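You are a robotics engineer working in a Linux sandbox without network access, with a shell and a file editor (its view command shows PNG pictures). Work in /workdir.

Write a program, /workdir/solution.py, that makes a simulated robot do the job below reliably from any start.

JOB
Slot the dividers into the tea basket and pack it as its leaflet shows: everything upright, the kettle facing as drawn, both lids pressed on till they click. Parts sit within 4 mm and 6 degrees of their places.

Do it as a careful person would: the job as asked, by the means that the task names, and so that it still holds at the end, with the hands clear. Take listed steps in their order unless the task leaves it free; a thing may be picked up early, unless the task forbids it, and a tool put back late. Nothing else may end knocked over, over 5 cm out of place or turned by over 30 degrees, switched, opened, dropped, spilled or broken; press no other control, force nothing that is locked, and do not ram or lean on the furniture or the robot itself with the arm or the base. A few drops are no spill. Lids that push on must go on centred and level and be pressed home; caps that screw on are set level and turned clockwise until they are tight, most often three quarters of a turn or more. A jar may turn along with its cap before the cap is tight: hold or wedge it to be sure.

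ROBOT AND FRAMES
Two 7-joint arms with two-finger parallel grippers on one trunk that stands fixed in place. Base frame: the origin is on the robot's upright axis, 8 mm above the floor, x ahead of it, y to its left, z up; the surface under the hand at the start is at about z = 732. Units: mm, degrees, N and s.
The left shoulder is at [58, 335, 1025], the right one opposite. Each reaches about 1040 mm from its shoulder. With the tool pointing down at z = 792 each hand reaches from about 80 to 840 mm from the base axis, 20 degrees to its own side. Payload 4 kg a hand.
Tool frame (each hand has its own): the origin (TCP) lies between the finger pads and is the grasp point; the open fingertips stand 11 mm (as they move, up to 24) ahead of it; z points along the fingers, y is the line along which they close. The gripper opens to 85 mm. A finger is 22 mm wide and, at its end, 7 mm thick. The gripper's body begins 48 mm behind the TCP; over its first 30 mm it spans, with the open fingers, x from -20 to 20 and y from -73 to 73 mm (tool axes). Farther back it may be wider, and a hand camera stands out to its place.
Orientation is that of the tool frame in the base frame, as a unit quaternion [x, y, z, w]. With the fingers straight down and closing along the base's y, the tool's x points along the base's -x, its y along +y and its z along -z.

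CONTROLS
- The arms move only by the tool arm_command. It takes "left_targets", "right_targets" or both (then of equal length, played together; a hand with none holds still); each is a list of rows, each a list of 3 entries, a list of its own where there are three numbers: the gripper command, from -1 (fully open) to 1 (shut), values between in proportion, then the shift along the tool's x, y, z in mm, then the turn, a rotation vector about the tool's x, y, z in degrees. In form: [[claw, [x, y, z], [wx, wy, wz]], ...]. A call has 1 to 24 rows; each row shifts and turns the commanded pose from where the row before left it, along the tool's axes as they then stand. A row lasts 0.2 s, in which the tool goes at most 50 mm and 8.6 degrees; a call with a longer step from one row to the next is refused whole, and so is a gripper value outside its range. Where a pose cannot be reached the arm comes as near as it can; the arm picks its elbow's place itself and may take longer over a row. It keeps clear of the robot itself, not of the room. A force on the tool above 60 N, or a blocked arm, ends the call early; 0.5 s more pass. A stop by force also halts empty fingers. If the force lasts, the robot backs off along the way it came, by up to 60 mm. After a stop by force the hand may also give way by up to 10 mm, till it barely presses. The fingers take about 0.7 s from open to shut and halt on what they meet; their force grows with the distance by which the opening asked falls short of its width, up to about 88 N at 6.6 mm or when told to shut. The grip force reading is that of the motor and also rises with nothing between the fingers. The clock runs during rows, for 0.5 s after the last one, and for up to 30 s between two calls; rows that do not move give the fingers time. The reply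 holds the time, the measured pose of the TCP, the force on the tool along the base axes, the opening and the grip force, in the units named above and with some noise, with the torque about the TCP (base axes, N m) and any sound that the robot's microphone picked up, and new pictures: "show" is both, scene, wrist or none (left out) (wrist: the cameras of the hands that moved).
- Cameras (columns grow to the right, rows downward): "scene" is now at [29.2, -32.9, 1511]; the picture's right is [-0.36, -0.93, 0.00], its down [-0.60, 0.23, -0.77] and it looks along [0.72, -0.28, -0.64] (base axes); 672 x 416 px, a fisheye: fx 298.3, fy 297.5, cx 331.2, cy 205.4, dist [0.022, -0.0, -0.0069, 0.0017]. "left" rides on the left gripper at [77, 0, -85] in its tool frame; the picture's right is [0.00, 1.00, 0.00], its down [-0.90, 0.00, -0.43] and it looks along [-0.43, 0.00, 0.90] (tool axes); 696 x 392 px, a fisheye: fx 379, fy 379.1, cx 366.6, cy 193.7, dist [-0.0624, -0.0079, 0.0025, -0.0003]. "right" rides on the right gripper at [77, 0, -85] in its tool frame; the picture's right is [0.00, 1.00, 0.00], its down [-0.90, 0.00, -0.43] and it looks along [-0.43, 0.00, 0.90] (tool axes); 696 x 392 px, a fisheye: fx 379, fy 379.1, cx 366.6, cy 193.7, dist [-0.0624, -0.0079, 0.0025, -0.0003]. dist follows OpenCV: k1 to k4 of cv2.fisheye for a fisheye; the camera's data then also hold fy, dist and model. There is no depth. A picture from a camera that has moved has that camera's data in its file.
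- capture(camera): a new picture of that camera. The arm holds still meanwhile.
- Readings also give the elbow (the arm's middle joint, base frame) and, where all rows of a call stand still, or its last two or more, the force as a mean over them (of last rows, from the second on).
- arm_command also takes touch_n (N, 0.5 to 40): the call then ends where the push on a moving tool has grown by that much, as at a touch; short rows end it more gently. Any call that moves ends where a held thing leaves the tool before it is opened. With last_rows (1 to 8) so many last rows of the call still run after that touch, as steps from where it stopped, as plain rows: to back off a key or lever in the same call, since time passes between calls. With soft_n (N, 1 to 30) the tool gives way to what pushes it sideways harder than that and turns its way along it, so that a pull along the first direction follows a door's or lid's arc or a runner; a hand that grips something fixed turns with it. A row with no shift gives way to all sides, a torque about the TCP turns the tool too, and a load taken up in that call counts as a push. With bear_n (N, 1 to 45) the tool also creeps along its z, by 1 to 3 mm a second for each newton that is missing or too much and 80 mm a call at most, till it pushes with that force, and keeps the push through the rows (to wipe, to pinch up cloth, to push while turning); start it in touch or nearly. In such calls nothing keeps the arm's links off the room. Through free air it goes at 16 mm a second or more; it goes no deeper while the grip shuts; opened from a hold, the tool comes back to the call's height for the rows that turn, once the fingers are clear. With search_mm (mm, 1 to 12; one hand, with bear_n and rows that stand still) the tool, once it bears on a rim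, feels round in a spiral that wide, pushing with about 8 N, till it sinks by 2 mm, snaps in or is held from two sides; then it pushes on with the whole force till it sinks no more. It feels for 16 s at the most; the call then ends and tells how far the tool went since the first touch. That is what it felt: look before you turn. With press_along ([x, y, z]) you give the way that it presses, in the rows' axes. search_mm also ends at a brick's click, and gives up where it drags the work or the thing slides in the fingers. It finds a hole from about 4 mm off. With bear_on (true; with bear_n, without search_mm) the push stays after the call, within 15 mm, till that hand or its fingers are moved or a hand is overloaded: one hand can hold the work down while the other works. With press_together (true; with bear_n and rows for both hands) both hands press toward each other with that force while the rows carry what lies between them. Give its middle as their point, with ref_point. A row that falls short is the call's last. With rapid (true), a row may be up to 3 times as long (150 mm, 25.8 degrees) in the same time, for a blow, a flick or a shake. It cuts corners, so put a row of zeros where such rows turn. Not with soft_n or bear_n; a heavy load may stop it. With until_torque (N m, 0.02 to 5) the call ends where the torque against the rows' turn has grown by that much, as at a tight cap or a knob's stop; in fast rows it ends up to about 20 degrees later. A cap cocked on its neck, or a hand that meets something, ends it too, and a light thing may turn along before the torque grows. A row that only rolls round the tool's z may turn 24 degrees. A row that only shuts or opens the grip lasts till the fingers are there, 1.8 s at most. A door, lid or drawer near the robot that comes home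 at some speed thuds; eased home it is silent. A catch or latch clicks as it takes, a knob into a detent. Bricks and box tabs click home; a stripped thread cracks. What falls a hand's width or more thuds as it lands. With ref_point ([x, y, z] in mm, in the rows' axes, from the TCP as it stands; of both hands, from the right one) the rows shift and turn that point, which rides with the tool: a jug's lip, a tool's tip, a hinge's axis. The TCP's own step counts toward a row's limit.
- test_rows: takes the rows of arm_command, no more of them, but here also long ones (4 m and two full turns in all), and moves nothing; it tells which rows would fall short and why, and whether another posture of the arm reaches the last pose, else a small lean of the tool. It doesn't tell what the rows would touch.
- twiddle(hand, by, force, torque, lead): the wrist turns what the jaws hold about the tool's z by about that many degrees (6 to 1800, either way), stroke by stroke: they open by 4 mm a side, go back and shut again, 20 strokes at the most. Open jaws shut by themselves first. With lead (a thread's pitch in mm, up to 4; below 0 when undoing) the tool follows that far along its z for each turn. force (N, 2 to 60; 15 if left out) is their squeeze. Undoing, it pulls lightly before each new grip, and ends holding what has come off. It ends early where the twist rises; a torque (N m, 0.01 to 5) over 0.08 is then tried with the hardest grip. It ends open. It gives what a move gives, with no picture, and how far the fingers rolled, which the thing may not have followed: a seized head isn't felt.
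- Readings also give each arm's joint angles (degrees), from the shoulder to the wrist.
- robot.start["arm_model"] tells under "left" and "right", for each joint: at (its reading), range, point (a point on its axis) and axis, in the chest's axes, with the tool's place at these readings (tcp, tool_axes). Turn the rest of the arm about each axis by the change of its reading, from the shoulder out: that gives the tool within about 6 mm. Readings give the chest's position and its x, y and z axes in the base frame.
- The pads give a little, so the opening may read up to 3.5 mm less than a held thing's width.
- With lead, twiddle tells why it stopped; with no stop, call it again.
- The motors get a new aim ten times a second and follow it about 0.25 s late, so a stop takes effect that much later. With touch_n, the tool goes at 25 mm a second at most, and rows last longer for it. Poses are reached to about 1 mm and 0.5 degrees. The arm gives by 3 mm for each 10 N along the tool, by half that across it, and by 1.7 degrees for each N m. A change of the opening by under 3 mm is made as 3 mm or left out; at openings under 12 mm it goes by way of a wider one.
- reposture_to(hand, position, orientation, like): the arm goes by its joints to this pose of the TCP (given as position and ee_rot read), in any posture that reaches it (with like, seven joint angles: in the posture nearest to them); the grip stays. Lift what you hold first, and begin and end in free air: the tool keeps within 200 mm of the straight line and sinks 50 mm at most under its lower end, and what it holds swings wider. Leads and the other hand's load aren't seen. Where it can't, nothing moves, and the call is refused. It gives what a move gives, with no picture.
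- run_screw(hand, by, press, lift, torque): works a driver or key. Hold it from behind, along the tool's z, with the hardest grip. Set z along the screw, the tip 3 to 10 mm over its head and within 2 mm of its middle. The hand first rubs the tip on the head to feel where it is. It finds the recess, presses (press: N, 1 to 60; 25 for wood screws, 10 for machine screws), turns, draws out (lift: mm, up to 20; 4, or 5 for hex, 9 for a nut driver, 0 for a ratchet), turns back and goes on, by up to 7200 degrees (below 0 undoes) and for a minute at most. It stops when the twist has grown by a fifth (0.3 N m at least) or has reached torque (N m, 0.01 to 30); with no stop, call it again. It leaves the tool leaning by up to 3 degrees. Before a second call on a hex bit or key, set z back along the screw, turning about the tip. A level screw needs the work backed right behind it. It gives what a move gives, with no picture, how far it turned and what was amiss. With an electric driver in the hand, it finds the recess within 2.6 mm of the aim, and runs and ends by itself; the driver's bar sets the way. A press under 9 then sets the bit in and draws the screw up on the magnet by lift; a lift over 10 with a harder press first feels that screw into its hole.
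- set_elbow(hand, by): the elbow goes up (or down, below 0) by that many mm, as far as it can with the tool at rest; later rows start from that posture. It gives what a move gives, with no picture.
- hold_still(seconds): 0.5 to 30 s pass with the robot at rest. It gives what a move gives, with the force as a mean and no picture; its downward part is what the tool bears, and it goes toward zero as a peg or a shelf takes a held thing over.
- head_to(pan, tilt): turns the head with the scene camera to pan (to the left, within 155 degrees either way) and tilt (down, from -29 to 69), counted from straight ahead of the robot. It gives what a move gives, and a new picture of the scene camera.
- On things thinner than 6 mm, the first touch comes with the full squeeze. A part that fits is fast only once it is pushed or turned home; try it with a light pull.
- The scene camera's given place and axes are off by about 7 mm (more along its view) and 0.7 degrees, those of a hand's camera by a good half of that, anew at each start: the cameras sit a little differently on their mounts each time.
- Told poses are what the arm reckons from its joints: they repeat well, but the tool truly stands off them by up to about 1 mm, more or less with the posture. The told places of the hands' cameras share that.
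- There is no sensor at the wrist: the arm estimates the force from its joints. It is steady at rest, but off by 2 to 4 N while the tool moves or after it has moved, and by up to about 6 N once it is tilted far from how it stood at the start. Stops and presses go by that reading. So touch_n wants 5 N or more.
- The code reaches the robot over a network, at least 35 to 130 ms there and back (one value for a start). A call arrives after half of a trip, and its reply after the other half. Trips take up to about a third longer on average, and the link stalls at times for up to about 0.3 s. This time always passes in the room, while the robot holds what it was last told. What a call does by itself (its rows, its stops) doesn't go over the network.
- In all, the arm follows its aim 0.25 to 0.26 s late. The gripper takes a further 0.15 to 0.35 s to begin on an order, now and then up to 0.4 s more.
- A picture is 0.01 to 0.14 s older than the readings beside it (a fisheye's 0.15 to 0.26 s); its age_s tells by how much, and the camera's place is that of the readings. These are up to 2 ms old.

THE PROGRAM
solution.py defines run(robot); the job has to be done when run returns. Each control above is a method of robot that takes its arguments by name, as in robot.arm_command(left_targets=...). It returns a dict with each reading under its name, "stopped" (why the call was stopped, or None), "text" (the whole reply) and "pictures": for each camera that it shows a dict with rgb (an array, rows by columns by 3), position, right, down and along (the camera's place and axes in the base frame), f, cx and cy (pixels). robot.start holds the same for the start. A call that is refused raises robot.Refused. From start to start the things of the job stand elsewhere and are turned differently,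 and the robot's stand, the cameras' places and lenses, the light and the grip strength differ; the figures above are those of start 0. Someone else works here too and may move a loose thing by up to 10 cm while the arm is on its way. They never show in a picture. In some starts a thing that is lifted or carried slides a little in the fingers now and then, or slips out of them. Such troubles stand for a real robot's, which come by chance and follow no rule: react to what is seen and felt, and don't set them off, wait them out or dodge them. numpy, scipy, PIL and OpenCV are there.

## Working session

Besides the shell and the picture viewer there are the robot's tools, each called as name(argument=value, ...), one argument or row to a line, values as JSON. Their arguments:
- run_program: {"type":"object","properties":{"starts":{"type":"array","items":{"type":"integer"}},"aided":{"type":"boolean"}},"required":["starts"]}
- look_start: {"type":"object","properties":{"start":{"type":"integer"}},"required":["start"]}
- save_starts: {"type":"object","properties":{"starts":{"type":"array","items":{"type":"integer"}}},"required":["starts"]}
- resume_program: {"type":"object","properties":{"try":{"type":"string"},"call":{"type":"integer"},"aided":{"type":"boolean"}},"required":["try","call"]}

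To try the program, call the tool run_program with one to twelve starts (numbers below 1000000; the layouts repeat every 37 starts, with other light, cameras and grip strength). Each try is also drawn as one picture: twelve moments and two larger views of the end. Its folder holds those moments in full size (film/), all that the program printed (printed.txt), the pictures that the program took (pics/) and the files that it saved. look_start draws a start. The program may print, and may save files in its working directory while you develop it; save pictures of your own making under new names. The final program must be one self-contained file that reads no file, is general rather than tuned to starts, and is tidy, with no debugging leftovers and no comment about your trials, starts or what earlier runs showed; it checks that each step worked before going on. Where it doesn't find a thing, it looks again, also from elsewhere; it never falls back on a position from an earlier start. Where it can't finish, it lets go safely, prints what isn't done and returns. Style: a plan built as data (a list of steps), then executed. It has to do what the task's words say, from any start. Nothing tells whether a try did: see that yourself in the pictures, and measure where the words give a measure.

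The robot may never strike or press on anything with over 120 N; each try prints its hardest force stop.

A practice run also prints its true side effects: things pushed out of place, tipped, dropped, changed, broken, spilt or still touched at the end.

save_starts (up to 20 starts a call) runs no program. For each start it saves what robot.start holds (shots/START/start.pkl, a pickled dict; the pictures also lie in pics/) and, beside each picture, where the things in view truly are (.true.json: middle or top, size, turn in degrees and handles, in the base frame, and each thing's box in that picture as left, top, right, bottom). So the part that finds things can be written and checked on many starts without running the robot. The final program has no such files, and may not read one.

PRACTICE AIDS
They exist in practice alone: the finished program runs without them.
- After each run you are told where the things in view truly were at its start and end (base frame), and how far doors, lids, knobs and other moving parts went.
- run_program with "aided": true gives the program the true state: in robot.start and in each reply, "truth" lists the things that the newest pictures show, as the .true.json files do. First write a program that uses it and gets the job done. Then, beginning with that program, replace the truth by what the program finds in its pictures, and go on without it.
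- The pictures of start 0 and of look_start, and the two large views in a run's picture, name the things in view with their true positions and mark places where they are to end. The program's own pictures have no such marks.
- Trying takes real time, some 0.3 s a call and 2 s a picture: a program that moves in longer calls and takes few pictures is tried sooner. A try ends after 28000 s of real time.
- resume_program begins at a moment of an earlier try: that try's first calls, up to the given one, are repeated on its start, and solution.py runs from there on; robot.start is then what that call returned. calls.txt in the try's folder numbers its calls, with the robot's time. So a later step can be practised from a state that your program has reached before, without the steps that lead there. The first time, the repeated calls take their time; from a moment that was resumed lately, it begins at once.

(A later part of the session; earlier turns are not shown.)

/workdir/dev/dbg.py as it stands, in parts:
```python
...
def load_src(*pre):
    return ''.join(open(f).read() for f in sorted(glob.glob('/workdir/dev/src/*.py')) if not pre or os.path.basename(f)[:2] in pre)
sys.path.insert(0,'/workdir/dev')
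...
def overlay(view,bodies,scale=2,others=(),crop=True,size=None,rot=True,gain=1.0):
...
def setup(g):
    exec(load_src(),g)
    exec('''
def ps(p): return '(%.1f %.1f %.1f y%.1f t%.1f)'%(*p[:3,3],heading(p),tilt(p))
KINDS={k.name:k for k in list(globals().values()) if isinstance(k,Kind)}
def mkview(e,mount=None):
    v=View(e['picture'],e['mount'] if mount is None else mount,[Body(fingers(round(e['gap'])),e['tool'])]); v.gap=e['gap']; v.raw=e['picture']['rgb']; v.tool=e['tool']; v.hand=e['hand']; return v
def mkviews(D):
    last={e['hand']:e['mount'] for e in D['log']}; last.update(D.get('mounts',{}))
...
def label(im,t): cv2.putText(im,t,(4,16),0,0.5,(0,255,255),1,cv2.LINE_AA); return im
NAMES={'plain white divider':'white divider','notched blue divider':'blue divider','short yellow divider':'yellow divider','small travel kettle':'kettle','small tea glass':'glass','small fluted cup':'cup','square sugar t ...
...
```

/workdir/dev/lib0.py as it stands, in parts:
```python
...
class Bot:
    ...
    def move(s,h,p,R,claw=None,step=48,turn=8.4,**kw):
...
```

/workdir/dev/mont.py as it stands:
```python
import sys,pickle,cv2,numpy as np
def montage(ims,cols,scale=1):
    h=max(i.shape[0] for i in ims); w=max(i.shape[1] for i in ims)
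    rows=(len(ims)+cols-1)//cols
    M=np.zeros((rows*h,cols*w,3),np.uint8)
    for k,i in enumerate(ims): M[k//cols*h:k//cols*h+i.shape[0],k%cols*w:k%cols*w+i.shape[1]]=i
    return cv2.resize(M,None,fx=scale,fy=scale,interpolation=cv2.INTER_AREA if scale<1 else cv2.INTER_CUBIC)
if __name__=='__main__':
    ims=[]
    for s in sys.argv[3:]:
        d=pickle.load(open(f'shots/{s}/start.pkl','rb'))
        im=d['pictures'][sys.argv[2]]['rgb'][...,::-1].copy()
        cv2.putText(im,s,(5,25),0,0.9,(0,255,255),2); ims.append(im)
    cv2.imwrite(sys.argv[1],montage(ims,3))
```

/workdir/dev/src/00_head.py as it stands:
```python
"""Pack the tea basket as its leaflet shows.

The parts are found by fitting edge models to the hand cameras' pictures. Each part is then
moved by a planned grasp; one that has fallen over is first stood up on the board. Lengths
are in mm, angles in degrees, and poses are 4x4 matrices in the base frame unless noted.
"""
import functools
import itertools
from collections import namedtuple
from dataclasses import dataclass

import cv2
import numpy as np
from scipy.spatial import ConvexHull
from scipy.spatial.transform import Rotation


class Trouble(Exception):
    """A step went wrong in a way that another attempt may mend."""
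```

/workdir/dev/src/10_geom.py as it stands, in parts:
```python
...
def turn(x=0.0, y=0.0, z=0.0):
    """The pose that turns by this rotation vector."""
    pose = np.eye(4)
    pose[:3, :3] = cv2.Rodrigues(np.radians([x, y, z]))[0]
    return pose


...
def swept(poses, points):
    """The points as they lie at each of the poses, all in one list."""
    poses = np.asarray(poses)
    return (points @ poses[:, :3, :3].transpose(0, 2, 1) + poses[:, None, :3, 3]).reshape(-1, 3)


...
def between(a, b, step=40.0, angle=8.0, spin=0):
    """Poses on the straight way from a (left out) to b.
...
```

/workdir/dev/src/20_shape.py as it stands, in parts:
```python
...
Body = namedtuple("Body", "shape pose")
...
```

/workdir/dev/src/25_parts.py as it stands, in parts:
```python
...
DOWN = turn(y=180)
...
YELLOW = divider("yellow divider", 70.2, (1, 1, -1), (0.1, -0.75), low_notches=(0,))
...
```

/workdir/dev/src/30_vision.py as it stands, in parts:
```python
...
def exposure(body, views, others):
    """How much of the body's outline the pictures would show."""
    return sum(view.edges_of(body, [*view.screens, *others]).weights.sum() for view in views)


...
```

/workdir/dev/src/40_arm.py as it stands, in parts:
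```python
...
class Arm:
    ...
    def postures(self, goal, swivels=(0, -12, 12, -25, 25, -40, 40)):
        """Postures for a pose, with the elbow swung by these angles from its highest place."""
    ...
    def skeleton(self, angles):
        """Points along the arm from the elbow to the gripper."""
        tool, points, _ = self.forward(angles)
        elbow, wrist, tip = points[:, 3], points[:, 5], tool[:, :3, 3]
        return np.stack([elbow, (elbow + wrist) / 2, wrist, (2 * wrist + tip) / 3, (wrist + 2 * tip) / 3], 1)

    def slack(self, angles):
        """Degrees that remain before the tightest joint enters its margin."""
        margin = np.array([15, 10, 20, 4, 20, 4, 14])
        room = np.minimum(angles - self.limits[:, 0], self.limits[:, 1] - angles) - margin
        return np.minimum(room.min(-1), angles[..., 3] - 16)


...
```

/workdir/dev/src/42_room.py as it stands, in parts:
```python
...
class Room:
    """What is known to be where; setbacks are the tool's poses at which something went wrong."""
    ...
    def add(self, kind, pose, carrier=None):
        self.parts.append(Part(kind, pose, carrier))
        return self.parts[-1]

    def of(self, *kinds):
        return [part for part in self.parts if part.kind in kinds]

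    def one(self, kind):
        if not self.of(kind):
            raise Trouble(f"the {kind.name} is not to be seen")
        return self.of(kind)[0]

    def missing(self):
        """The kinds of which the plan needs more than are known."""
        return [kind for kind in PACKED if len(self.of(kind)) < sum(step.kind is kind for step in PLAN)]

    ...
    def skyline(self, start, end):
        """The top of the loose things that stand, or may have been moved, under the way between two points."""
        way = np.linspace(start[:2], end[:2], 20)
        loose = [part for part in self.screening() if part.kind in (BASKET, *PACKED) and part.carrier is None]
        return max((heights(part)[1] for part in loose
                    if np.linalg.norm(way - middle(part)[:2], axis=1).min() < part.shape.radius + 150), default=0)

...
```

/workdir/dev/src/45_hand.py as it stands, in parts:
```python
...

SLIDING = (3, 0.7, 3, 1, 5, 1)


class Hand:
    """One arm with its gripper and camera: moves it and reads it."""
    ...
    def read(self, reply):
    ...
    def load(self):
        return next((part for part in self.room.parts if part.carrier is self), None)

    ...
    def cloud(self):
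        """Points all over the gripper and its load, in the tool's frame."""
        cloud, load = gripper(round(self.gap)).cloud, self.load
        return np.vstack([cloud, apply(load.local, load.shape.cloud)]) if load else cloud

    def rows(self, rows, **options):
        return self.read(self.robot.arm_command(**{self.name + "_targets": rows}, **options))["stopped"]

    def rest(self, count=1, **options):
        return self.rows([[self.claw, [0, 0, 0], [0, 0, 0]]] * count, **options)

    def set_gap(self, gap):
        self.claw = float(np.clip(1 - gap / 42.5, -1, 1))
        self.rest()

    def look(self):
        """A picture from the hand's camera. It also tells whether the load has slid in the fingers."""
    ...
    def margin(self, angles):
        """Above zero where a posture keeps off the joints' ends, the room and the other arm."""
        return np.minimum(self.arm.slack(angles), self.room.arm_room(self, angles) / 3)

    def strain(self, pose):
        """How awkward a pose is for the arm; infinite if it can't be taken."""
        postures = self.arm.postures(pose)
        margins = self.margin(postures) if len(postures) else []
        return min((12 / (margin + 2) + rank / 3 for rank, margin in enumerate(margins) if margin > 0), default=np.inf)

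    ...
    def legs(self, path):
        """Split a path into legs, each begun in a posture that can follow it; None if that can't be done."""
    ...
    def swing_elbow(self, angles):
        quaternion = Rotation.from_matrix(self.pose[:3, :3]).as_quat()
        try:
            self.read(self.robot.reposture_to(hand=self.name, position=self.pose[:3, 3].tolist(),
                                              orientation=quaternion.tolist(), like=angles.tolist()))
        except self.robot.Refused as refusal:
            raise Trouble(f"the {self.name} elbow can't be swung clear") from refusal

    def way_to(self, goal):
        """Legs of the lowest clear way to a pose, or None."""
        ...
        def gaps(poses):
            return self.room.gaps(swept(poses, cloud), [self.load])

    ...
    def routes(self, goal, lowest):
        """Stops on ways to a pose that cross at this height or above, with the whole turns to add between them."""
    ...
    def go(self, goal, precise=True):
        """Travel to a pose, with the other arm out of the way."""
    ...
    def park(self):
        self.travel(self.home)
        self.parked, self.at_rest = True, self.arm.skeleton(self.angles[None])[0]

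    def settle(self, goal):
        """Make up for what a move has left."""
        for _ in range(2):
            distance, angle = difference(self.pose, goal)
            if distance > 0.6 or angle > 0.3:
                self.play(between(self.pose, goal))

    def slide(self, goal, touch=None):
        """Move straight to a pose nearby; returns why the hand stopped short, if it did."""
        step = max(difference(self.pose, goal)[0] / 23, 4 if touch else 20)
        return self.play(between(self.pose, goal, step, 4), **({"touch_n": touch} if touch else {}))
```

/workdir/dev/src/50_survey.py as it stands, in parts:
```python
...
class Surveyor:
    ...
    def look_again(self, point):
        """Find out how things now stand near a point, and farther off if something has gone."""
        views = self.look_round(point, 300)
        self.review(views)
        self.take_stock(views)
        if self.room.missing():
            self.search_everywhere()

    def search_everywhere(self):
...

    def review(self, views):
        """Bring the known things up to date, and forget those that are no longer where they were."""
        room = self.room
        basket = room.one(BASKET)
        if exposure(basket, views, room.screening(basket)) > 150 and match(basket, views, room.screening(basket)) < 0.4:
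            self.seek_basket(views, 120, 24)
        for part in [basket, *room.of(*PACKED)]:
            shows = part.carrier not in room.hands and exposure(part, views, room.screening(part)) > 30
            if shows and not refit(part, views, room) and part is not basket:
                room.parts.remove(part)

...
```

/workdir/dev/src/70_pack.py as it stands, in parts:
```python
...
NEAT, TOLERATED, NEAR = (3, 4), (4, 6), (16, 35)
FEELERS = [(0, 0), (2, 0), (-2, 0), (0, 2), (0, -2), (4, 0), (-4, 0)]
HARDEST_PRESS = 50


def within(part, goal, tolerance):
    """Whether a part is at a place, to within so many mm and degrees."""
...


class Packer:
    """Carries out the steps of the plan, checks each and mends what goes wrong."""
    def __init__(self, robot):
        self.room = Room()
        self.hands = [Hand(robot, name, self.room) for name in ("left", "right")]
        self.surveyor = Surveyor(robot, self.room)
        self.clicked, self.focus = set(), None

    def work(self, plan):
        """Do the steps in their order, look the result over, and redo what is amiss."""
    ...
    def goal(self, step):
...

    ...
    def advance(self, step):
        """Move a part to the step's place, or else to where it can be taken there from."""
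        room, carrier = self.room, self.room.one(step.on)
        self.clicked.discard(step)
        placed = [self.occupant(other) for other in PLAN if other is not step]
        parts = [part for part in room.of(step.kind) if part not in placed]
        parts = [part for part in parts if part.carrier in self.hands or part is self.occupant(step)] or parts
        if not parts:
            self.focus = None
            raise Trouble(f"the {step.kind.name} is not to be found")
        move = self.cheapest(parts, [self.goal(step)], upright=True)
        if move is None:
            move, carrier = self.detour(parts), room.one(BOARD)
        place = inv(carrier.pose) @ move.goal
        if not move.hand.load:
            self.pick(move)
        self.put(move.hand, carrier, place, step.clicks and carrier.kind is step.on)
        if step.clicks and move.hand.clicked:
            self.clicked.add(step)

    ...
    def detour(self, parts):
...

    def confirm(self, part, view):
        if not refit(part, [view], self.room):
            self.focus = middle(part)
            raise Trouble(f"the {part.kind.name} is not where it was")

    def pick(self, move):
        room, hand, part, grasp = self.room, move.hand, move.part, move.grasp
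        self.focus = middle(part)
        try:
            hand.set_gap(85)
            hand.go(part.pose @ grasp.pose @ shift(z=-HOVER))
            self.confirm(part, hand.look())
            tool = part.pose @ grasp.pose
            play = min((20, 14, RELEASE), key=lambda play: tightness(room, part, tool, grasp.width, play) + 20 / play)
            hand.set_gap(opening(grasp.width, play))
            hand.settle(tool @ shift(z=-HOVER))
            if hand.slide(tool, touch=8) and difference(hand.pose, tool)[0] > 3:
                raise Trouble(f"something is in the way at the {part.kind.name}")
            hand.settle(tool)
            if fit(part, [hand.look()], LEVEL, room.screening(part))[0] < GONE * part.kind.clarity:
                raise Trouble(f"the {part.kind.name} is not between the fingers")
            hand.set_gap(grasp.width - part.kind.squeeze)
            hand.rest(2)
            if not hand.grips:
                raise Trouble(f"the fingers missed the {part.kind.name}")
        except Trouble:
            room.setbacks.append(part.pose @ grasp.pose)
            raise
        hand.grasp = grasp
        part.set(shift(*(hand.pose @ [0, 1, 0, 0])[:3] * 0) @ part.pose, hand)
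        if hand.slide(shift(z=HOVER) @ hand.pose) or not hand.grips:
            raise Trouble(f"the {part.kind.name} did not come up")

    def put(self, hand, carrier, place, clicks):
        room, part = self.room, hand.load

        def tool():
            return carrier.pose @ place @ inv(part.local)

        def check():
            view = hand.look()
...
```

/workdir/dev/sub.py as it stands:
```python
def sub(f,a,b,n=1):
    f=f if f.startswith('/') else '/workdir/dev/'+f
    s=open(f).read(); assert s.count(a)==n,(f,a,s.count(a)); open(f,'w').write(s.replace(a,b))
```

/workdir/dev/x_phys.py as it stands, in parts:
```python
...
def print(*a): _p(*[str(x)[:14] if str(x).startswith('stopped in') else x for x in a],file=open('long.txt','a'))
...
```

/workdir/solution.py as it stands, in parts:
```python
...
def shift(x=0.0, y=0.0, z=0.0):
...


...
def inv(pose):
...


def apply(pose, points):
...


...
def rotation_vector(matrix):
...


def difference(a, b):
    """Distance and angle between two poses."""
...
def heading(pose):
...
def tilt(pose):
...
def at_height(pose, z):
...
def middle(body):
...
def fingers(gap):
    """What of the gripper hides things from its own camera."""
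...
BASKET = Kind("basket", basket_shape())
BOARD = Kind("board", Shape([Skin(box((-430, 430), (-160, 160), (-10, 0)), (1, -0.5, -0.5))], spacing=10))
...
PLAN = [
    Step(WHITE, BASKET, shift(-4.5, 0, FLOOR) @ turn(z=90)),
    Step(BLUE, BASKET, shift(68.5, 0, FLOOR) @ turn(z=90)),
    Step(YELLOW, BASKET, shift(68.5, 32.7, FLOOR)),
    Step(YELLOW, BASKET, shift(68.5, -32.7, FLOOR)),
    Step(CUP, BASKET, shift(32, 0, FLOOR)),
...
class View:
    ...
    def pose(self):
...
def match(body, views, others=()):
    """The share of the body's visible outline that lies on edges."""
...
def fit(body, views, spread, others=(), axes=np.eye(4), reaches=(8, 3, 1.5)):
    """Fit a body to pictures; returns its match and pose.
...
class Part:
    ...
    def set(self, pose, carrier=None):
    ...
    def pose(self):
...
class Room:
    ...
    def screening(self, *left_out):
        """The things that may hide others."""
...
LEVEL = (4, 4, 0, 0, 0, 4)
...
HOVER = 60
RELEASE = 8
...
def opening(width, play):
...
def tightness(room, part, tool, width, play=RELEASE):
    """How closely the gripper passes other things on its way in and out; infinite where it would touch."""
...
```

```bash
cd /workdir/dev; cat > /tmp/e3.py <<'E'
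import sys; sys.path.insert(0,'/workdir/dev')
from sub import sub
f='src/70_pack.py'
s=open('/workdir/dev/'+f).read()
s=s[:s.index('    def confirm(self, part, view):')]+'''    def confirm(self, part, view):
        if not refit(part, [view], self.room):
            self.focus = middle(part)
            raise Trouble(f"the {part.kind.name} is not where it was")

    def pick(self, move):
        room, hand, part, grasp = self.room, move.hand, move.part, move.grasp
        self.focus = middle(part)
        hand.set_gap(85)
        hand.go(part.pose @ grasp.pose @ shift(z=-HOVER))
        self.confirm(part, hand.look())
        tool = self.trying = part.pose @ grasp.pose
        play = min((20, 14, RELEASE), key=lambda play: tightness(room, part, tool, grasp.width, play) + 20 / play)
        hand.set_gap(opening(grasp.width, play))
        hand.settle(tool @ shift(z=-HOVER))
        stopped = hand.slide(tool, touch=8)
        if stopped and difference(hand.pose, tool)[0] > 3:
            raise Trouble(f"something is in the way at the {part.kind.name}")
        if not stopped:
            hand.settle(tool)
        if fit(part, [hand.look()], LEVEL, room.screening(part))[0] < GONE * part.kind.clarity:
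            raise Trouble(f"the {part.kind.name} is not between the fingers")
        hand.set_gap(grasp.width - part.kind.squeeze)
        hand.rest(2)
        if not hand.grips:
            raise Trouble(f"the fingers missed the {part.kind.name}")
        hand.grasp = grasp
        part.set(hand.pose @ inv(grasp.pose), hand)
        if hand.slide(shift(z=HOVER) @ hand.pose) or not hand.grips:
            raise Trouble(f"the {part.kind.name} did not come up")

    def put(self, hand, carrier, place, clicks):
        part, width = hand.load, hand.grasp.width
        hand.clicked = False
        self.lower(hand, carrier, place, 5.5 if clicks else 12)
        if clicks:
            hand.press()
        part.set(carrier.pose @ place, carrier)
        tool = hand.pose
        hand.set_gap(opening(width, RELEASE))
        hand.slide(tool @ shift(z=-HOVER))
        hand.set_gap(85)
        self.confirm(part, hand.look())
        if clicks and not hand.clicked and within(part, carrier.pose @ place, TOLERATED):
            hand.set_gap(width - 28)
            hand.slide(tool, touch=6)
            hand.press()
            hand.slide(tool @ shift(z=-HOVER))
        if clicks and not hand.clicked:
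            raise Trouble(f"the {part.kind.name} does not click")

    def lower(self, hand, carrier, place, short):
        """Bring the load down till it rests at most so far short of its place, feeling about if it catches."""
        room, part = self.room, hand.load

        def tool():
            return carrier.pose @ place @ inv(part.local)

        def check():
            view = hand.look()
            if not hand.grips:
                raise Trouble(f"the {part.kind.name} has slipped out")
            if carrier.kind is not BOARD:
                self.confirm(room.one(BASKET), view)

        self.focus = (carrier.pose @ place)[:3, 3]
        rise = next((rise for rise in range(30, 200, 10)
                     if room.gaps(apply(shift(z=rise) @ tool(), hand.cloud()), [part]).min() > 12), 200)
        hand.go(shift(z=rise) @ tool())
        for offset in FEELERS:
            check()
            aim = self.trying = shift(*(carrier.pose @ place)[:3, :2] @ offset) @ tool()
            hand.settle(shift(z=rise) @ aim)
            if not hand.slide(shift(z=4) @ aim, touch=8):
                hand.slide(shift(z=-4) @ aim, touch=6)
            if (hand.pose - aim)[2, 3] < short:
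                return check()
            hand.slide(shift(z=rise) @ aim)
        raise Trouble(f"the {part.kind.name} does not go into its place")

    def recover(self):
        """Draw the hands back after a mishap, and find out how things stand."""
        if self.trying is not None:
            self.room.setbacks.append(self.trying)
        for hand in self.hands:
            hand.rest()
            if hand.load and not hand.grips:
                self.focus = at_height(hand.pose, self.room.one(BOARD).pose[2, 3] + 30)[:3, 3]
                self.room.parts.remove(hand.load)
            hand.withdraw()
        if self.surveyor.ready and self.focus is not None:
            self.surveyor.look_again(self.focus)
        elif self.surveyor.ready:
            self.surveyor.search_everywhere()

    def let_go(self):
        """Set down what is still held, and take the hands away."""
        for hand in self.hands:
            with contextlib.suppress(Trouble):
                if hand.load:
                    board = self.room.one(BOARD)
                    self.put(hand, board, inv(board.pose) @ self.detour([hand.load]).goal, False)
            with contextlib.suppress(Trouble):
                if hand.load:
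                    hand.slide(at_height(hand.pose, self.room.one(BOARD).pose[2, 3]), touch=8)
                    hand.load.set(hand.load.pose)
                hand.withdraw()
                hand.park()


def run(robot):
    packer = Packer(robot)
    try:
        packer.work(PLAN)
    except Trouble as trouble:
        print(f"Stopped: {trouble}.")
    packer.let_go()
    undone = [step.kind.name for step in packer.undone(PLAN)]
    print("Not done: " + ", ".join(undone) + "." if undone else "The basket is packed.")
'''
open('/workdir/dev/'+f,'w').write(s)
sub(f,'self.clicked, self.focus = set(), None','self.clicked, self.focus, self.trying = set(), None, None')
sub(f,'''        self.clicked.discard(step)
''','''        self.clicked.discard(step)
        self.trying = None
''')
sub(f,'HARDEST_PRESS = 50\n','')
sub('src/00_head.py','import functools','import contextlib\nimport functools')
f='src/45_hand.py'
sub(f,'''        return self.read(self.robot.arm_command(**{self.name + "_targets": rows}, **options))["stopped"]
''','''        return self.order("arm_command", **{self.name + "_targets": rows}, **options)
''')
sub(f,'''    def rows(self, rows''','''    def order(self, control, **arguments):
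        """Use one of the robot's controls; returns why it was stopped, if it was."""
        try:
            return self.read(getattr(self.robot, control)(**arguments))["stopped"]
        except self.robot.Refused as refusal:
            raise Trouble(f"the {self.name} arm refuses: {refusal}") from refusal

    def rows(self, rows''')
sub(f,'''        try:
            self.read(self.robot.reposture_to(hand=self.name, position=self.pose[:3, 3].tolist(),
                                              orientation=quaternion.tolist(), like=angles.tolist()))
        except self.robot.Refused as refusal:
            raise Trouble(f"the {self.name} elbow can't be swung clear") from refusal
''','''        self.order("reposture_to", hand=self.name, position=self.pose[:3, 3].tolist(),
                   orientation=quaternion.tolist(), like=angles.tolist())
''')
sub(f,'SLIDING = (3, 0.7, 3, 1, 5, 1)\n','SLIDING = (3, 0.7, 3, 1, 5, 1)\nHARDEST_PRESS = 49\n')
s=open('/workdir/dev/'+f).read().rstrip('\n')+'''

    def withdraw(self):
        """Back away from the work: upward with a load, else along the opened fingers."""
        if not self.load and self.gap < 80:
            self.set_gap(self.gap + 8)
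        if self.pose[2, 3] < self.home[2, 3] - 130:
            self.slide(shift(z=60) @ self.pose if self.load else self.pose @ shift(z=-60))
        if not self.load:
            self.set_gap(85)

    def press(self):
        """Push straight down, step by step, till something clicks or the push is spent; then ease off."""
        start, pushed = self.pose, np.zeros(6)
        for _ in range(20):
            way = (self.pose - start)[:3, 3]
            if self.clicked or self.force[2] > HARDEST_PRESS or way[2] < -7:
                break
            step = np.r_[np.r_[-0.8 * way[:2], -2.5] @ self.pose[:3, :3], rotation_vector(inv(self.pose) @ start) / 2]
            if self.rows([[self.claw, step[:3].tolist(), step[3:].tolist()]]):
                return
            pushed += step
        back = (np.r_[(self.pose - start)[:3, 3] @ self.pose[:3, :3], 0, 0, 0] - pushed) / 4
        self.rows([[self.claw, back[:3].tolist(), back[3:].tolist()]] * 4)


'''
open('/workdir/dev/'+f,'w').write(s)
sub('src/50_survey.py','''            shows = part.carrier not in room.hands and exposure(part, views, room.screening(part)) > 30
            if shows and not refit(part, views, room) and part is not basket:''','''            shows = exposure(part, views, room.screening(part)) > max(30, 0.35 * exposure(part, views, []))
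            if shows and part.carrier not in room.hands and not refit(part, views, room) and part is not basket:''')
E
python /tmp/e3.py
cat > x_run.py <<'E'


import pickle as _pk, time as _tm, traceback as _tb
_LOG=[]; _EV=[]; _CALLS=[0]; _T0=_tm.time(); _TRUTH=[None]; _PICS=[0]; _P=[None]; _SHORT=[]
def _ps(p): return '(%.1f %.1f %.1f y%.1f t%.1f)'%(*p[:3,3],heading(p),tilt(p))
def _log(*a): print('c%d'%_CALLS[0],*a,file=open('long.txt','a'))
class _Spy:
    def __init__(s,r): s.r=r
    def __getattr__(s,n):
        a=getattr(s.r,n)
        if n not in('capture','head_to','arm_command','hold_still','reposture_to'): return a
        def f(**k):
            r=a(**k); _CALLS[0]+=1
            if n in('capture','head_to'): _TRUTH[0]=r.get('truth'); s.pic=r['pictures']
            if r.get('stopped') and 'as much as was asked' not in r['stopped'] or r.get('heard'): _log('   !',r.get('stopped'),r.get('heard'))
            return r
        return f
def _snap(room): return [(p.kind.name,p.pose,p.carrier in room.hands) for p in room.parts]
_look=Hand.look
def _look2(self):
    l0=self.load.local if self.load else None
    v=_look(self); v.index=len(_LOG); p=self.robot.pic[self.name]
    _LOG.append(dict(hand=self.name,picture=dict(p,rgb=None),png=cv2.imencode('.jpg',p['rgb'][...,::-1],[1,98,cv2.IMWRITE_JPEG_SAMPLING_FACTOR,0x111111])[1],tool=self.pose,gap=self.gap,mount=self.mount.copy(),truth=_TRUTH[0],call=_CALLS[0],parts=_snap(self.room)))
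    if l0 is not None:
        l=self.load.local; sc=v.screens; v.screens=sc[:1]; m=match(self.load,[v]); v.screens=sc
        _log('   look',v.index,'load m%.2f'%m,'gap %.1f grip %.0f'%(self.gap,self.grip),*(('SLID',np.round(l[:3,3]-l0[:3,3],1),np.round(rotation_vector(l@inv(l0)),1)) if np.abs(l-l0).max()>1e-6 else ()))
    return v
Hand.look=_look2
_refit=refit
def refit(part,views,room):
    p0=part.pose; ok=_refit(part,views,room)
    _log('   refit',part.kind.name,[v.index for v in views][:4],ok,'m%.2f'%match(part,views,room.screening(part)),'d%.1f/%.1f'%difference(p0,part.pose),_ps(part.local) if part.carrier else '')
    return ok
def _wrap(c,n,pre=None,post=None):
    g=getattr(c,n)
    def f(self,*a,**k):
        if pre: pre(self,*a,**k)
        try: r=g(self,*a,**k)
        except Trouble as e:
            if not hasattr(e,'seen'): e.seen=1; _log('TROUBLE',n,e); _SHORT.append('c%d %s'%(_CALLS[0],str(e)[:60]))
            raise
        if post: post(self,r,*a,**k)
        return r
    setattr(c,n,f)
_wrap(Packer,'advance',lambda s,st:_log('STEP',st.kind.name,'t%d'%(_tm.time()-_T0)))
_wrap(Packer,'pick',lambda s,m:_log(' pick',m.hand.name,'cost %.1f'%m.cost,_ps(m.part.pose),'tool',_ps(m.part.pose@m.grasp.pose),'->',_ps(m.goal@m.grasp.pose)),lambda s,r,m:_log('   gap %.1f grip %.0f'%(m.hand.gap,m.hand.grip)))
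_wrap(Packer,'lower',None,lambda s,r,h,c,p,sh:_log('   down',c.kind.name,np.round((h.load.pose-c.pose@p)[:3,3],1),'F',np.round(h.force)))
_wrap(Hand,'press',None,lambda s,r:_log('   pressed',s.clicked,np.round(s.force)))
_wrap(Hand,'slide',None,lambda s,r,g,touch=None:r and _log('   slide stop',np.round((s.pose-g)[:3,3],1),np.round(s.force)))
_wrap(Packer,'recover',lambda s:_log('RECOVER'))
_wrap(Surveyor,'get_bearings',None,lambda s,r:_log('BEARINGS',[k.name for k in s.room.missing()],'t%d'%(_tm.time()-_T0)))
_wrap(Surveyor,'search_everywhere',lambda s:(_log('EVERYWHERE',[k.name for k in s.room.missing()]),_SHORT.append('c%d everywhere'%_CALLS[0])))
_wrap(Surveyor,'examine',None,lambda s,r,f:_log('  examine',f.kind.name,'%.2f'%f.score,_ps(f.pose),r,len(_LOG)-1))
_wrap(Room,'add',None,lambda s,r,k,p,c=None:_log('  add',k.name,_ps(p)))
_wrap(Packer,'__init__',lambda s,r:_P.__setitem__(0,s))
_seek=seek
def seek(kind,poses,views,room,**k):
    F=_seek(kind,poses,views,room,**k)
    if F: _log('   seek',kind.name,len(poses),*['%.2f'%f.score for f in F])
    return F
_run=run
def run(robot):
    try: _run(_Spy(robot))
    except Exception: _log(_tb.format_exc()); print(_tb.format_exc()[-400:])
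    finally:
        _pk.dump(dict(log=_LOG,parts=_snap(_P[0].room),mounts={h.name:h.mount for h in _P[0].hands},truth=robot.start.get('truth')),open('log.pkl','wb'))
        print('calls',_CALLS[0],'t%d'%(_tm.time()-_T0),'; '.join(_SHORT[:6]),len(_SHORT))
E
python - <<'E'
import sys; sys.path.insert(0,'/workdir/dev')
from sub import sub
sub('dbg.py',"def mkview(e,mount=None):\n","def mkview(e,mount=None):\n    if e['picture']['rgb'] is None: e['picture']['rgb']=cv2.imdecode(e['png'],1)[...,::-1].copy()\n")
E
./build.sh x_run.py; df -h /workdir | tail -1; python -m pyflakes ../solution.py 2>&1 | head
```

```text
1829 ../solution.py
/dev/vda        252G  2.3G   79G   3% /
python3.13: No module named pyflakes
```

run_program(
  starts=[1,5],
  aided=true,
)

```text
start 1: the program ran to its end; ended at 598 s after 416 calls; force stops 0; side effects: none; picture: runs/016_start1/film.png
truly, at the start (base frame, mm): purple tea basket middle [547.0, 26.0, 778.0], turned -77.0 degrees; short yellow divider middle [414.0, 434.0, 778.0], turned 13.0 degrees; notched blue divider middle [422.0, 401.0, 778.0], turned 13.0 degrees; short yellow divider middle [430.0, 368.0, 778.0], turned 13.0 degrees; plain white divider middle [438.0, 335.0, 778.0], turned 13.0 degrees; small travel kettle middle [514.0, 268.0, 811.0], turned -77.0 degrees; small tea glass middle [690.0, -170.0, 792.0], turned 5.0 degrees; small fluted cup middle [611.0, -231.0, 783.0], turned 12.0 degrees; small tea glass middle [701.0, -292.0, 792.0], turned 103.0 degrees; small fluted cup middle [613.0, -342.0, 783.0], turned 44.0 degrees; square sugar tub middle [441.0, -209.0, 780.0], turned -67.0 degrees; blue tissue pack middle [381.0, -8.0, 790.0], turned -12.0 degrees; black kettle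 lid middle [364.0, 213.0, 766.0], turned 103.0 degrees; pink tub lid middle [472.0, -326.0, 757.0], turned 13.0 degrees; divider stand middle [426.0, 384.0, 759.0], turned -77.0 degrees; wooden packing board middle [510.0, 32.0, 745.0], turned -77.0 degrees
truly, at the end (base frame, mm): purple tea basket middle [553.0, 26.0, 778.0], turned -76.0 degrees; short yellow divider middle [414.0, 434.0, 778.0], turned 13.0 degrees; notched blue divider middle [567.0, -41.0, 800.0], turned -166.0 degrees; short yellow divider middle [430.0, 368.0, 778.0], turned 13.0 degrees; plain white divider middle [552.0, 30.0, 776.0], turned 14.0 degrees; small travel kettle middle [514.0, 268.0, 811.0], turned -77.0 degrees; small tea glass middle [690.0, -170.0, 792.0], turned 5.0 degrees; small fluted cup middle [611.0, -231.0, 783.0], turned 12.0 degrees; small tea glass middle [701.0, -292.0, 792.0], turned 103.0 degrees; small fluted cup middle [613.0, -342.0, 783.0], turned 44.0 degrees; square sugar tub middle [441.0, -208.0, 780.0], turned -67.0 degrees; blue tissue pack middle [381.0, -8.0, 790.0], turned -12.0 degrees; black kettle lid middle [364.0, 213.0, 766.0], turned 103.0 degrees; pink tub lid middle [472.0, -327.0, 757.0], turned 13.0 degrees; wooden packing board middle [510.0, 32.0, 745.0], turned -77.0 degrees; tea basket leaflet middle [852.0, -60.0, 873.0], turned -72.0 degrees
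Stopped: the left hand finds no clear way.
Not done: blue divider, yellow divider, yellow divider, cup, cup, sugar tub, pink lid, tissue pack, glass, glass, kettle, kettle lid.
calls 416 t671 c157 the blue divider does not go into its place; c215 the blue divider does not go into its place; c275 the blue divider does not go into its place; c334 the blue divider does not go into its place; c394 the blue divider does not go into its place; c398 the left hand finds no clear way 10

start 5: the program ran to its end; ended at 508 s after 307 calls; force stops 0; side effects: none; picture: runs/016_start5/film.png
truly, at the start (base frame, mm): purple tea basket middle [632.0, 17.0, 769.0], turned -76.0 degrees; short yellow divider middle [495.0, 424.0, 769.0], turned 14.0 degrees; notched blue divider middle [504.0, 391.0, 769.0], turned 14.0 degrees; short yellow divider middle [512.0, 358.0, 769.0], turned 14.0 degrees; plain white divider middle [520.0, 325.0, 769.0], turned 14.0 degrees; small travel kettle middle [597.0, 259.0, 801.0], turned -76.0 degrees; small tea glass middle [781.0, -193.0, 783.0], turned -173.0 degrees; small fluted cup middle [804.0, -278.0, 774.0], turned -81.0 degrees; small tea glass middle [843.0, -443.0, 755.0], turned 3.0 degrees; small fluted cup middle [701.0, -381.0, 774.0], turned -161.0 degrees; square sugar tub middle [448.0, -275.0, 754.0], turned 0.0 degrees; blue tissue pack middle [464.0, 57.0, 781.0], turned -71.0 degrees; black kettle lid middle [382.0, 191.0, 756.0], turned -66.0 degrees; pink tub lid middle [610.0, -379.0, 747.0], turned 42.0 degrees; wooden packing board middle [595.0, 23.0, 736.0], turned -76.0 degrees; divider stand middle [508.0, 374.0, 750.0], turned -76.0 degrees
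truly, at the end (base frame, mm): purple tea basket middle [633.0, 18.0, 769.0], turned -76.0 degrees; short yellow divider middle [390.0, 356.0, 763.0], turned -135.0 degrees; notched blue divider middle [649.0, -49.0, 767.0], turned -166.0 degrees; short yellow divider middle [512.0, 358.0, 769.0], turned 14.0 degrees; plain white divider middle [631.0, 22.0, 767.0], turned 14.0 degrees; small travel kettle middle [597.0, 259.0, 801.0], turned -76.0 degrees; small tea glass middle [781.0, -193.0, 783.0], turned -173.0 degrees; small fluted cup middle [804.0, -278.0, 774.0], turned -81.0 degrees; small tea glass middle [843.0, -443.0, 755.0], turned 3.0 degrees; small fluted cup middle [701.0, -381.0, 774.0], turned -161.0 degrees; square sugar tub middle [448.0, -275.0, 754.0], turned 0.0 degrees; blue tissue pack middle [464.0, 57.0, 781.0], turned -71.0 degrees; black kettle lid middle [382.0, 191.0, 756.0], turned -66.0 degrees; pink tub lid middle [610.0, -379.0, 747.0], turned 42.0 degrees; divider stand middle [508.0, 374.0, 750.0], turned -76.0 degrees; chrome thumb nut middle [552.0, 522.0, 740.0], turned 103.0 degrees
Stopped: the left hand finds no clear way.
Not done: yellow divider, yellow divider, cup, cup, sugar tub, pink lid, tissue pack, glass, glass, kettle, kettle lid.
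calls 307 t509 c173 the left hand finds no clear way; c187 the left hand finds no clear way; c201 the left hand finds no clear way; c215 the left hand finds no clear way; c230 the left hand finds no clear way; c244 the left hand finds no clear way 10
```

```bash
cd /workdir/runs; grep -v "seek\|add " 016_start1/long.txt | head -48 | cut -c1-170; echo; grep -v "  add" 016_start5/long.txt | head -90 | cut -c1-170
```

```text
c60   examine kettle lid 0.72 (363.9 211.9 750.9 y-76.6 t0.0) True 16
c69   examine yellow divider 0.62 (413.9 432.6 756.9 y13.5 t0.0) True 19
c69 BEARINGS [] t134
c69 STEP white divider t134
c69  pick left cost 2.5 (437.7 333.5 756.9 y13.4 t0.0) tool (398.6 324.1 803.3 y-166.6 t180.0) -> (506.9 20.8 801.3 y-166.4 t180.0)
c75    refit white divider [20] True m0.88 d0.2/0.0 
c85    gap 2.8 grip 71
c90    look 22 load m0.58 gap 2.8 grip 71
c90    refit basket [22] True m0.78 d1.6/0.1 
c94    slide stop [ 1.7 -0.3  4.6] [-2. -1. -2.]
c96    look 23 load m0.65 gap 2.8 grip 70
c96    refit basket [23] True m0.73 d1.3/0.1 
c96    down basket [-0.2 -0.5  0.9] F [-2. -1. -2.]
c101    refit white divider [24] True m0.88 d0.2/0.2 (-4.3 -0.0 4.0 y89.8 t0.0)
c101 STEP blue divider t172
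c101  pick left cost 1.5 (422.1 399.7 756.9 y13.4 t0.0) tool (461.2 409.1 803.3 y13.4 t180.0) -> (603.8 -32.8 801.3 y13.6 t180.0)
c107    refit blue divider [25] True m0.77 d0.5/0.1 
c114    gap 2.8 grip 71
c118    look 27 load m0.67 gap 2.8 grip 71 SLID [-7.2  0.5  2.3] [-0.7 -6.1  0.1]
c118    refit basket [27] True m0.71 d0.0/0.1 
c121    slide stop [ 1.1 -0.6 31.2] [-0. -1.  1.]
c124    look 28 load m0.61 gap 2.8 grip 71
c124    refit basket [28] True m0.69 d0.2/0.0 
c127    slide stop [ 0.7 -0.4 31.7] [-2. -2.  1.]
c130    look 29 load m0.67 gap 2.8 grip 71 SLID [-2.2  0.1  1. ] [-0.1 -1.9  0.3]
c130    refit basket [29] True m0.69 d0.4/0.0 
c133    slide stop [ 0.5  0.5 26.7] [-2. -2. -0.]
c136    look 30 load m0.69 gap 2.8 grip 71
c136    refit basket [30] True m0.66 d0.0/0.0 
c139    slide stop [ 0.1 -1.2 27.1] [-3. -2. -1.]
c142    look 31 load m0.67 gap 2.8 grip 71
c142    refit basket [31] True m0.68 d0.1/0.0 
c145    slide stop [ 0.2  0.3 27. ] [-3. -1.  1.]
c148    look 32 load m0.70 gap 2.8 grip 71 SLID [-0.3 -0.2  0.6] [-0.1 -0.2 -0.1]
c148    refit basket [32] True m0.67 d0.1/0.1 
c151    slide stop [ 0.  -0.3 26.3] [-3. -2.  2.]
c154    look 33 load m0.61 gap 2.8 grip 71
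c154    refit basket [33] True m0.70 d0.4/0.0 
c156    slide stop [ 0.5 -0.  25.3] [-2. -1.  1.]
c157 TROUBLE lower the blue divider does not go into its place
c157 RECOVER
c172    refit basket [34, 35, 36] True m0.70 d1.6/0.1 
c172    refit glass [34, 35, 36] True m0.52 d1.3/0.1 
c172    refit cup [34, 35, 36] True m0.53 d0.9/0.4 
c172    refit pink lid [34, 35, 36] True m0.56 d0.9/0.3 
c172    refit cup [34, 35, 36] True m0.64 d0.9/0.5 
c172    refit sugar tub [34, 35, 36] True m0.55 d0.4/0.0 
c172    refit glass [34, 35, 36] True m0.41 d0.9/0.1 

c47    seek white divider 3 0.00 0.56 0.10
c47    seek blue divider 3 0.59 0.00 0.00
c47    seek yellow divider 3 0.00 0.56 0.00
c47    seek cup 38 1.04 1.01 0.00 0.00
c47    seek sugar tub 228 0.47 0.45 0.45 0.45
c47    seek pink lid 228 1.07 1.07 1.07 0.00
c47    seek tissue pack 456 0.86 0.00 0.00 0.00
c47    seek glass 38 1.08 0.46 0.40 0.22
c47    seek kettle 912 0.85 0.68 0.68 0.63
c47    seek kettle lid 38 0.93 0.27 0.23 0.00
c57    seek kettle lid 1 1.15
c57   examine kettle lid 0.93 (387.1 192.3 740.8 y-76.7 t18.5) True 16
c57    seek glass 38 0.00 0.22 0.11 0.11
c57    seek blue divider 430 0.73 0.42 0.41 0.00
c57    seek yellow divider 430 0.86 0.65 0.58 0.00
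c57    seek sugar tub 396 0.29 0.30 0.31 0.14
c57    seek glass 66 0.18 0.16 0.15 0.15
c57    seek yellow divider 430 0.69 0.54 0.00 0.00
c57    seek sugar tub 1872 0.98 0.59 0.42 0.38
c57    seek glass 1872 0.76 0.53 0.46 0.31
c67    seek sugar tub 1 1.12
c67   examine sugar tub 0.98 (478.3 -274.7 753.2 y-179.9 t87.7) True 19
c76    seek glass 1 0.77
c76   examine glass 0.76 (834.6 -403.0 754.0 y37.4 t91.3) True 22
c87    seek yellow divider 1 0.88
c87   examine yellow divider 0.69 (495.0 423.9 746.9 y14.1 t0.0) True 25
c87 BEARINGS [] t199
c87 STEP white divider t199
c87  pick left cost 2.6 (519.4 324.9 746.9 y13.9 t0.0) tool (480.3 315.2 793.3 y-166.1 t180.0) -> (591.6 11.9 791.3 y-166.0 t180.0)
c92    refit white divider [26] True m0.88 d0.4/0.1 
c102    gap 2.7 grip 38
c107    look 28 load m0.67 gap 2.7 grip 38
c107    refit basket [28] True m0.76 d0.4/0.1 
c111    slide stop [0.6 0.1 4.3] [ 0. -1.  1.]
c113    look 29 load m0.52 gap 2.7 grip 38
c113    refit basket [29] True m0.70 d1.7/0.0 
c113    down basket [-0.5 -1.   0.4] F [ 0. -1.  1.]
c118    refit white divider [30] True m0.88 d0.7/0.1 (-3.8 -0.0 4.0 y89.9 t0.0)
c118 STEP blue divider t234
c118  pick left cost 2.1 (503.2 391.1 746.9 y13.9 t0.0) tool (542.2 400.8 793.3 y13.9 t180.0) -> (610.5 -58.2 791.3 y-166.0 t180.0)
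c125    refit blue divider [31] True m0.78 d0.3/0.0 
c136    gap 2.7 grip 39
c142    look 33 load m0.49 gap 2.7 grip 39
c142    refit basket [33] True m0.66 d0.4/0.1 
c146    slide stop [0.6 0.2 3.9] [0. 0. 1.]
c148    look 34 load m0.63 gap 2.7 grip 40
c148    refit basket [34] True m0.70 d0.3/0.0 
c148    down basket [ 0.5 -0.2 -0.2] F [0. 0. 1.]
c153    refit blue divider [35] True m0.72 d0.3/0.1 (68.4 -0.3 4.0 y-90.1 t0.0)
c153 STEP yellow divider t278
c153  pick left cost 3.6 (495.2 424.1 746.9 y13.9 t0.0) tool (524.5 431.3 793.3 y13.9 t180.0) -> (673.6 -11.4 791.3 y103.9 t180.0)
c160    refit yellow divider [36] True m0.82 d0.0/0.1 
c171    gap 2.7 grip 39
c173 TROUBLE lower the left hand finds no clear way
c173 RECOVER
c186    refit basket [38, 39, 40] True m0.80 d0.7/0.0 
c186    refit glass [38, 39, 40] True m0.53 d0.4/0.5 
c186    refit pink lid [38, 39, 40] True m0.60 d0.3/0.9 
c186    refit cup [38, 39, 40] True m0.57 d0.5/0.2 
c186    refit cup [38, 39, 40] True m0.73 d0.7/0.1 
c186    refit tissue pack [38, 39, 40] True m0.45 d0.9/0.2 
c186    refit kettle [38, 39, 40] True m0.47 d0.8/0.5 
c186    refit white divider [38, 39, 40] True m0.72 d3.6/0.1 (-4.2 3.5 4.0 y90.0 t0.0)
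c186    refit blue divider [38, 39, 40] True m0.46 d0.4/0.1 (68.6 -0.6 4.0 y-90.0 t0.0)
c186 STEP yellow divider t316
c187 TROUBLE lower the left hand finds no clear way
c187 RECOVER
c200    refit basket [41, 42, 43] True m0.79 d0.1/0.0 
c200    refit glass [41, 42, 43] True m0.52 d0.2/0.6 
c200    refit pink lid [41, 42, 43] True m0.57 d0.2/0.1 
c200    refit cup [41, 42, 43] True m0.57 d0.2/0.3 
c200    refit cup [41, 42, 43] True m0.74 d0.2/0.3 
c200    refit tissue pack [41, 42, 43] True m0.47 d0.1/0.1 
c200    refit kettle [41, 42, 43] True m0.46 d0.3/0.1 
c200    refit white divider [41, 42, 43] True m0.69 d0.1/0.0 (-4.2 3.6 4.0 y90.0 t0.0)
c200    refit blue divider [41, 42, 43] True m0.46 d0.1/0.0 (68.6 -0.5 4.0 y-90.0 t0.0)
c200 STEP yellow divider t336
c201 TROUBLE lower the left hand finds no clear way
c201 RECOVER
c214    refit basket [44, 45, 46] True m0.77 d0.2/0.0 
c214    refit glass [44, 45, 46] True m0.54 d0.3/0.3 
c214    refit pink lid [44, 45, 46] True m0.52 d1.1/0.2 
c214    refit cup [44, 45, 46] True m0.46 d1.0/0.3 
c214    refit cup [44, 45, 46] True m0.74 d0.3/0.2 
c214    refit tissue pack [44, 45, 46] True m0.44 d0.1/0.0 
c214    refit kettle [44, 45, 46] True m0.49 d0.4/0.0 
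c214    refit white divider [44, 45, 46] True m0.71 d0.3/0.0 (-4.1 3.9 4.0 y90.0 t0.0)
c214    refit blue divider [44, 45, 46] True m0.46 d0.1/0.0 (68.6 -0.6 4.0 y-90.0 t0.0)
c214 STEP yellow divider t357
c215 TROUBLE lower the left hand finds no clear way
```

```bash
cd /workdir/dev; cat > lk.py <<'E'
"""lk.py run kind idx... : overlay of the believed pose of the nearest part of that kind"""
from dbg import *
setup(globals())
def load(r):
    D=pickle.load(open('/workdir/runs/'+r+'/log.pkl','rb')); return D
def view(D,i):
    e=D['log'][i]; return mkview(e,D['mounts'][e['hand']].copy())
def truth(D,i,kind): return [t for t in D['log'][i]['truth'] or [] if NAMES.get(t['name'])==kind]
def believed(D,i,kind):
    e=D['log'][i]; c=[(n,p,h) for n,p,h in e['parts'] if n==kind]
    return min(c,key=lambda x:np.linalg.norm(x[1][:3,3]-e['tool'][:3,3]))[1]
if __name__=='__main__':
    D=load(sys.argv[1]); kind=sys.argv[2]; ims=[]
    for i in map(int,sys.argv[3:]):
        v=view(D,i); p=believed(D,i,kind); b=Body(KINDS[kind].shape,p); c=middle(b)
        t=min(truth(D,i,kind),key=lambda t:np.linalg.norm(t['centre']-c),default=None)
        print(i,ps(p),c.round(1),t and (t['centre'],t['yaw'],t['tilt']))
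        ims.append(label(overlay(v,[b],others=v.screens,size=440),str(i)))
    cv2.imwrite('/workdir/v/a.png',montage(ims,3,1))
E
python lk.py 016_start1 "blue divider" 26 27 28
```

```text
26 (422.2 400.2 756.9 y13.5 t0.0) [422.2 400.2 778.8] ([422.0, 401.0, 778.0], 13.0, 0)
27 (557.8 -44.6 822.5 y13.4 t6.3) [560.1 -43.8 844.2] ([565.0, -41.0, 846.0], 14.0, 0)
28 (563.6 -42.6 825.0 y13.6 t0.2) [563.7 -42.6 846.9] ([569.0, -40.0, 849.0], 14.0, 6)
```

View /workdir/v/a.png

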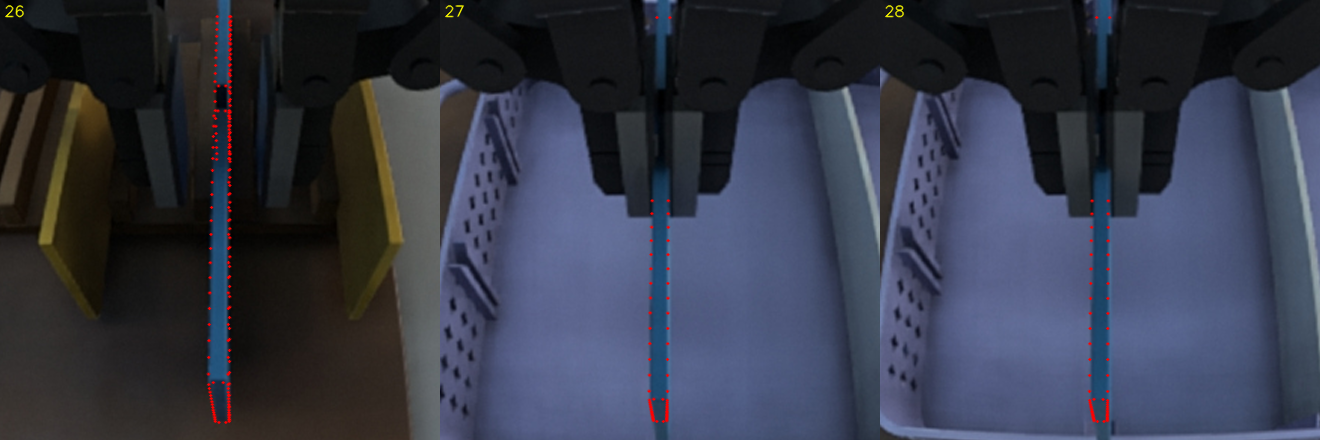

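```bash
cd /workdir/dev; cat >> lk.py <<'E'
class FakeRobot:
    Refused=RuntimeError
    def __init__(s,start): s.start=pickle.load(open('/workdir/shots/%d/start.pkl'%(55 if start%37==18 else start%37),'rb'))
def rebuild(D,i,start,parts=None):
    e=D['log'][i]; room=Room(); H={n:Hand(FakeRobot(start),n,room) for n in('left','right')}; room.parts=[]
    for h in H.values():
        h.pose=e['tool'] if h.name==e['hand'] else h.home; P=h.arm.postures(h.pose)
        h.angles=e['angles'] if 'angles' in e and h.name==e['hand'] else P[np.argmax(np.minimum(h.margin(P) if room.parts else h.arm.slack(P),5))]
        h.at_rest=h.arm.skeleton(h.arm.postures(h.home)[:1])[0]
    h=H[e['hand']]; h.gap=e['gap']
    for n,p,held in parts or e['parts']: room.add(KINDS[n],p,h if held else None)
    return room,h
E
python - <<'E'
import sys; sys.path.insert(0,'/workdir/dev')
from sub import sub
sub('x_run.py','call=_CALLS[0],','call=_CALLS[0],angles=self.angles,')
s=open('/workdir/dev/lk.py').read(); a=s.index("if __name__"); b=s.index("class FakeRobot"); open('/workdir/dev/lk.py','w').write(s[:a]+s[b:]+s[a:b])
E
cat > t.py <<'E'
from lk import *
D=load('016_start5'); room,h=rebuild(D,37,5)
part=min(room.of(YELLOW),key=lambda p:difference(p.pose,h.pose)[0]); part.set(part.pose,h); h.gap=2.7
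h.pose=shift(z=60)@h.pose; P=h.arm.postures(h.pose); print(P.round(),h.margin(P)); h.angles=P[0]
goal=shift(673.6,-11.4,791.3+70)@turn(z=103.9-180)@DOWN; print(ps(goal),h.strain(goal),h.arm.postures(goal).round())
cloud=h.cloud(); print(room.skyline(h.pose[:3,3],goal[:3,3]))
gaps=lambda poses: room.gaps(swept(poses,cloud),[h.load])
wanted=np.minimum(np.minimum(gaps([h.pose]),gaps([goal])),20)-2
for stops,spins in h.routes(goal,room.skyline(h.pose[:3,3],goal[:3,3])+58):
    coarse,fine=(np.vstack([between(a,b,step,7.5,spin) for a,b,spin in zip(stops,stops[1:],spins)]) for step in(42,20))
    g=gaps(fine); print(len(stops),round(stops[1][2,3]),spins,[(p.kind.name,x.round(1),w.round(1)) for p,x,w in zip(room.parts,g,wanted) if x<w],bool(h.legs(coarse)))
E
python t.py 2>&1 | head -40 | cut -c1-200
```

```text
[[-12.  35.   0.  97.   0.  48.  -2.]
 [  1.  35.  20.  97. -15.  50.  12.]
 [-25.  37. -20.  96.  15.  50. -15.]
 [ 13.  39.  40.  98. -30.  54.  25.]
 [-36.  41. -39.  96.  31.  54. -28.]
 [ 22.  46.  58.  98. -44.  62.  36.]
 [-45.  49. -57.  95.  45.  62. -40.]] [44.24 43.67 44.79 43.18 45.26 42.81 45.59]
(673.6 -11.4 861.3 y103.9 t180.0) 1.0368247164642475 [[  29.   67.   -0.   26.    0.   87. -133.]
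 [  31.   67.   13.   26.  -12.   87. -130.]
 [  27.   68.  -13.   25.   12.   87. -136.]
 [  34.   68.   26.   26.  -24.   88. -127.]
 [  24.   69.  -26.   25.   24.   88. -139.]
 [  37.   69.   42.   27.  -39.   90. -123.]
 [  22.   71.  -42.   25.   39.   90. -142.]]
862.9141252278146
4 921 [0, 0, 0] [('kettle', np.float64(11.2), np.float64(18.0))] False
4 951 [0, 0, 0] [] False
4 981 [0, 0, 0] [] False
4 1021 [0, 0, 0] [] False
4 1071 [0, 0, 0] [] False
4 1141 [0, 0, 0] [] False
4 921 [0, -1, 0] [('kettle', np.float64(11.2), np.float64(18.0))] False
4 951 [0, -1, 0] [] False
4 981 [0, -1, 0] [] False
4 1021 [0, -1, 0] [] False
4 1071 [0, -1, 0] [] False
4 1141 [0, -1, 0] [] False
5 921 [0, 0, 0, 0] [('kettle', np.float64(11.2), np.float64(18.0))] False
5 921 [0, 0, 0, 0] [('kettle', np.float64(11.1), np.float64(18.0))] False
5 981 [0, 0, 0, 0] [] False
5 981 [0, 0, 0, 0] [] False
5 1071 [0, 0, 0, 0] [] False
5 1071 [0, 0, 0, 0] [] False
5 921 [0, 0, -1, 0] [('kettle', np.float64(11.2), np.float64(18.0))] False
5 921 [0, -1, 0, 0] [('kettle', np.float64(11.1), np.float64(18.0))] False
5 981 [0, 0, -1, 0] [] False
5 981 [0, -1, 0, 0] [] False
5 1071 [0, 0, -1, 0] [] False
5 1071 [0, -1, 0, 0] [] False
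```

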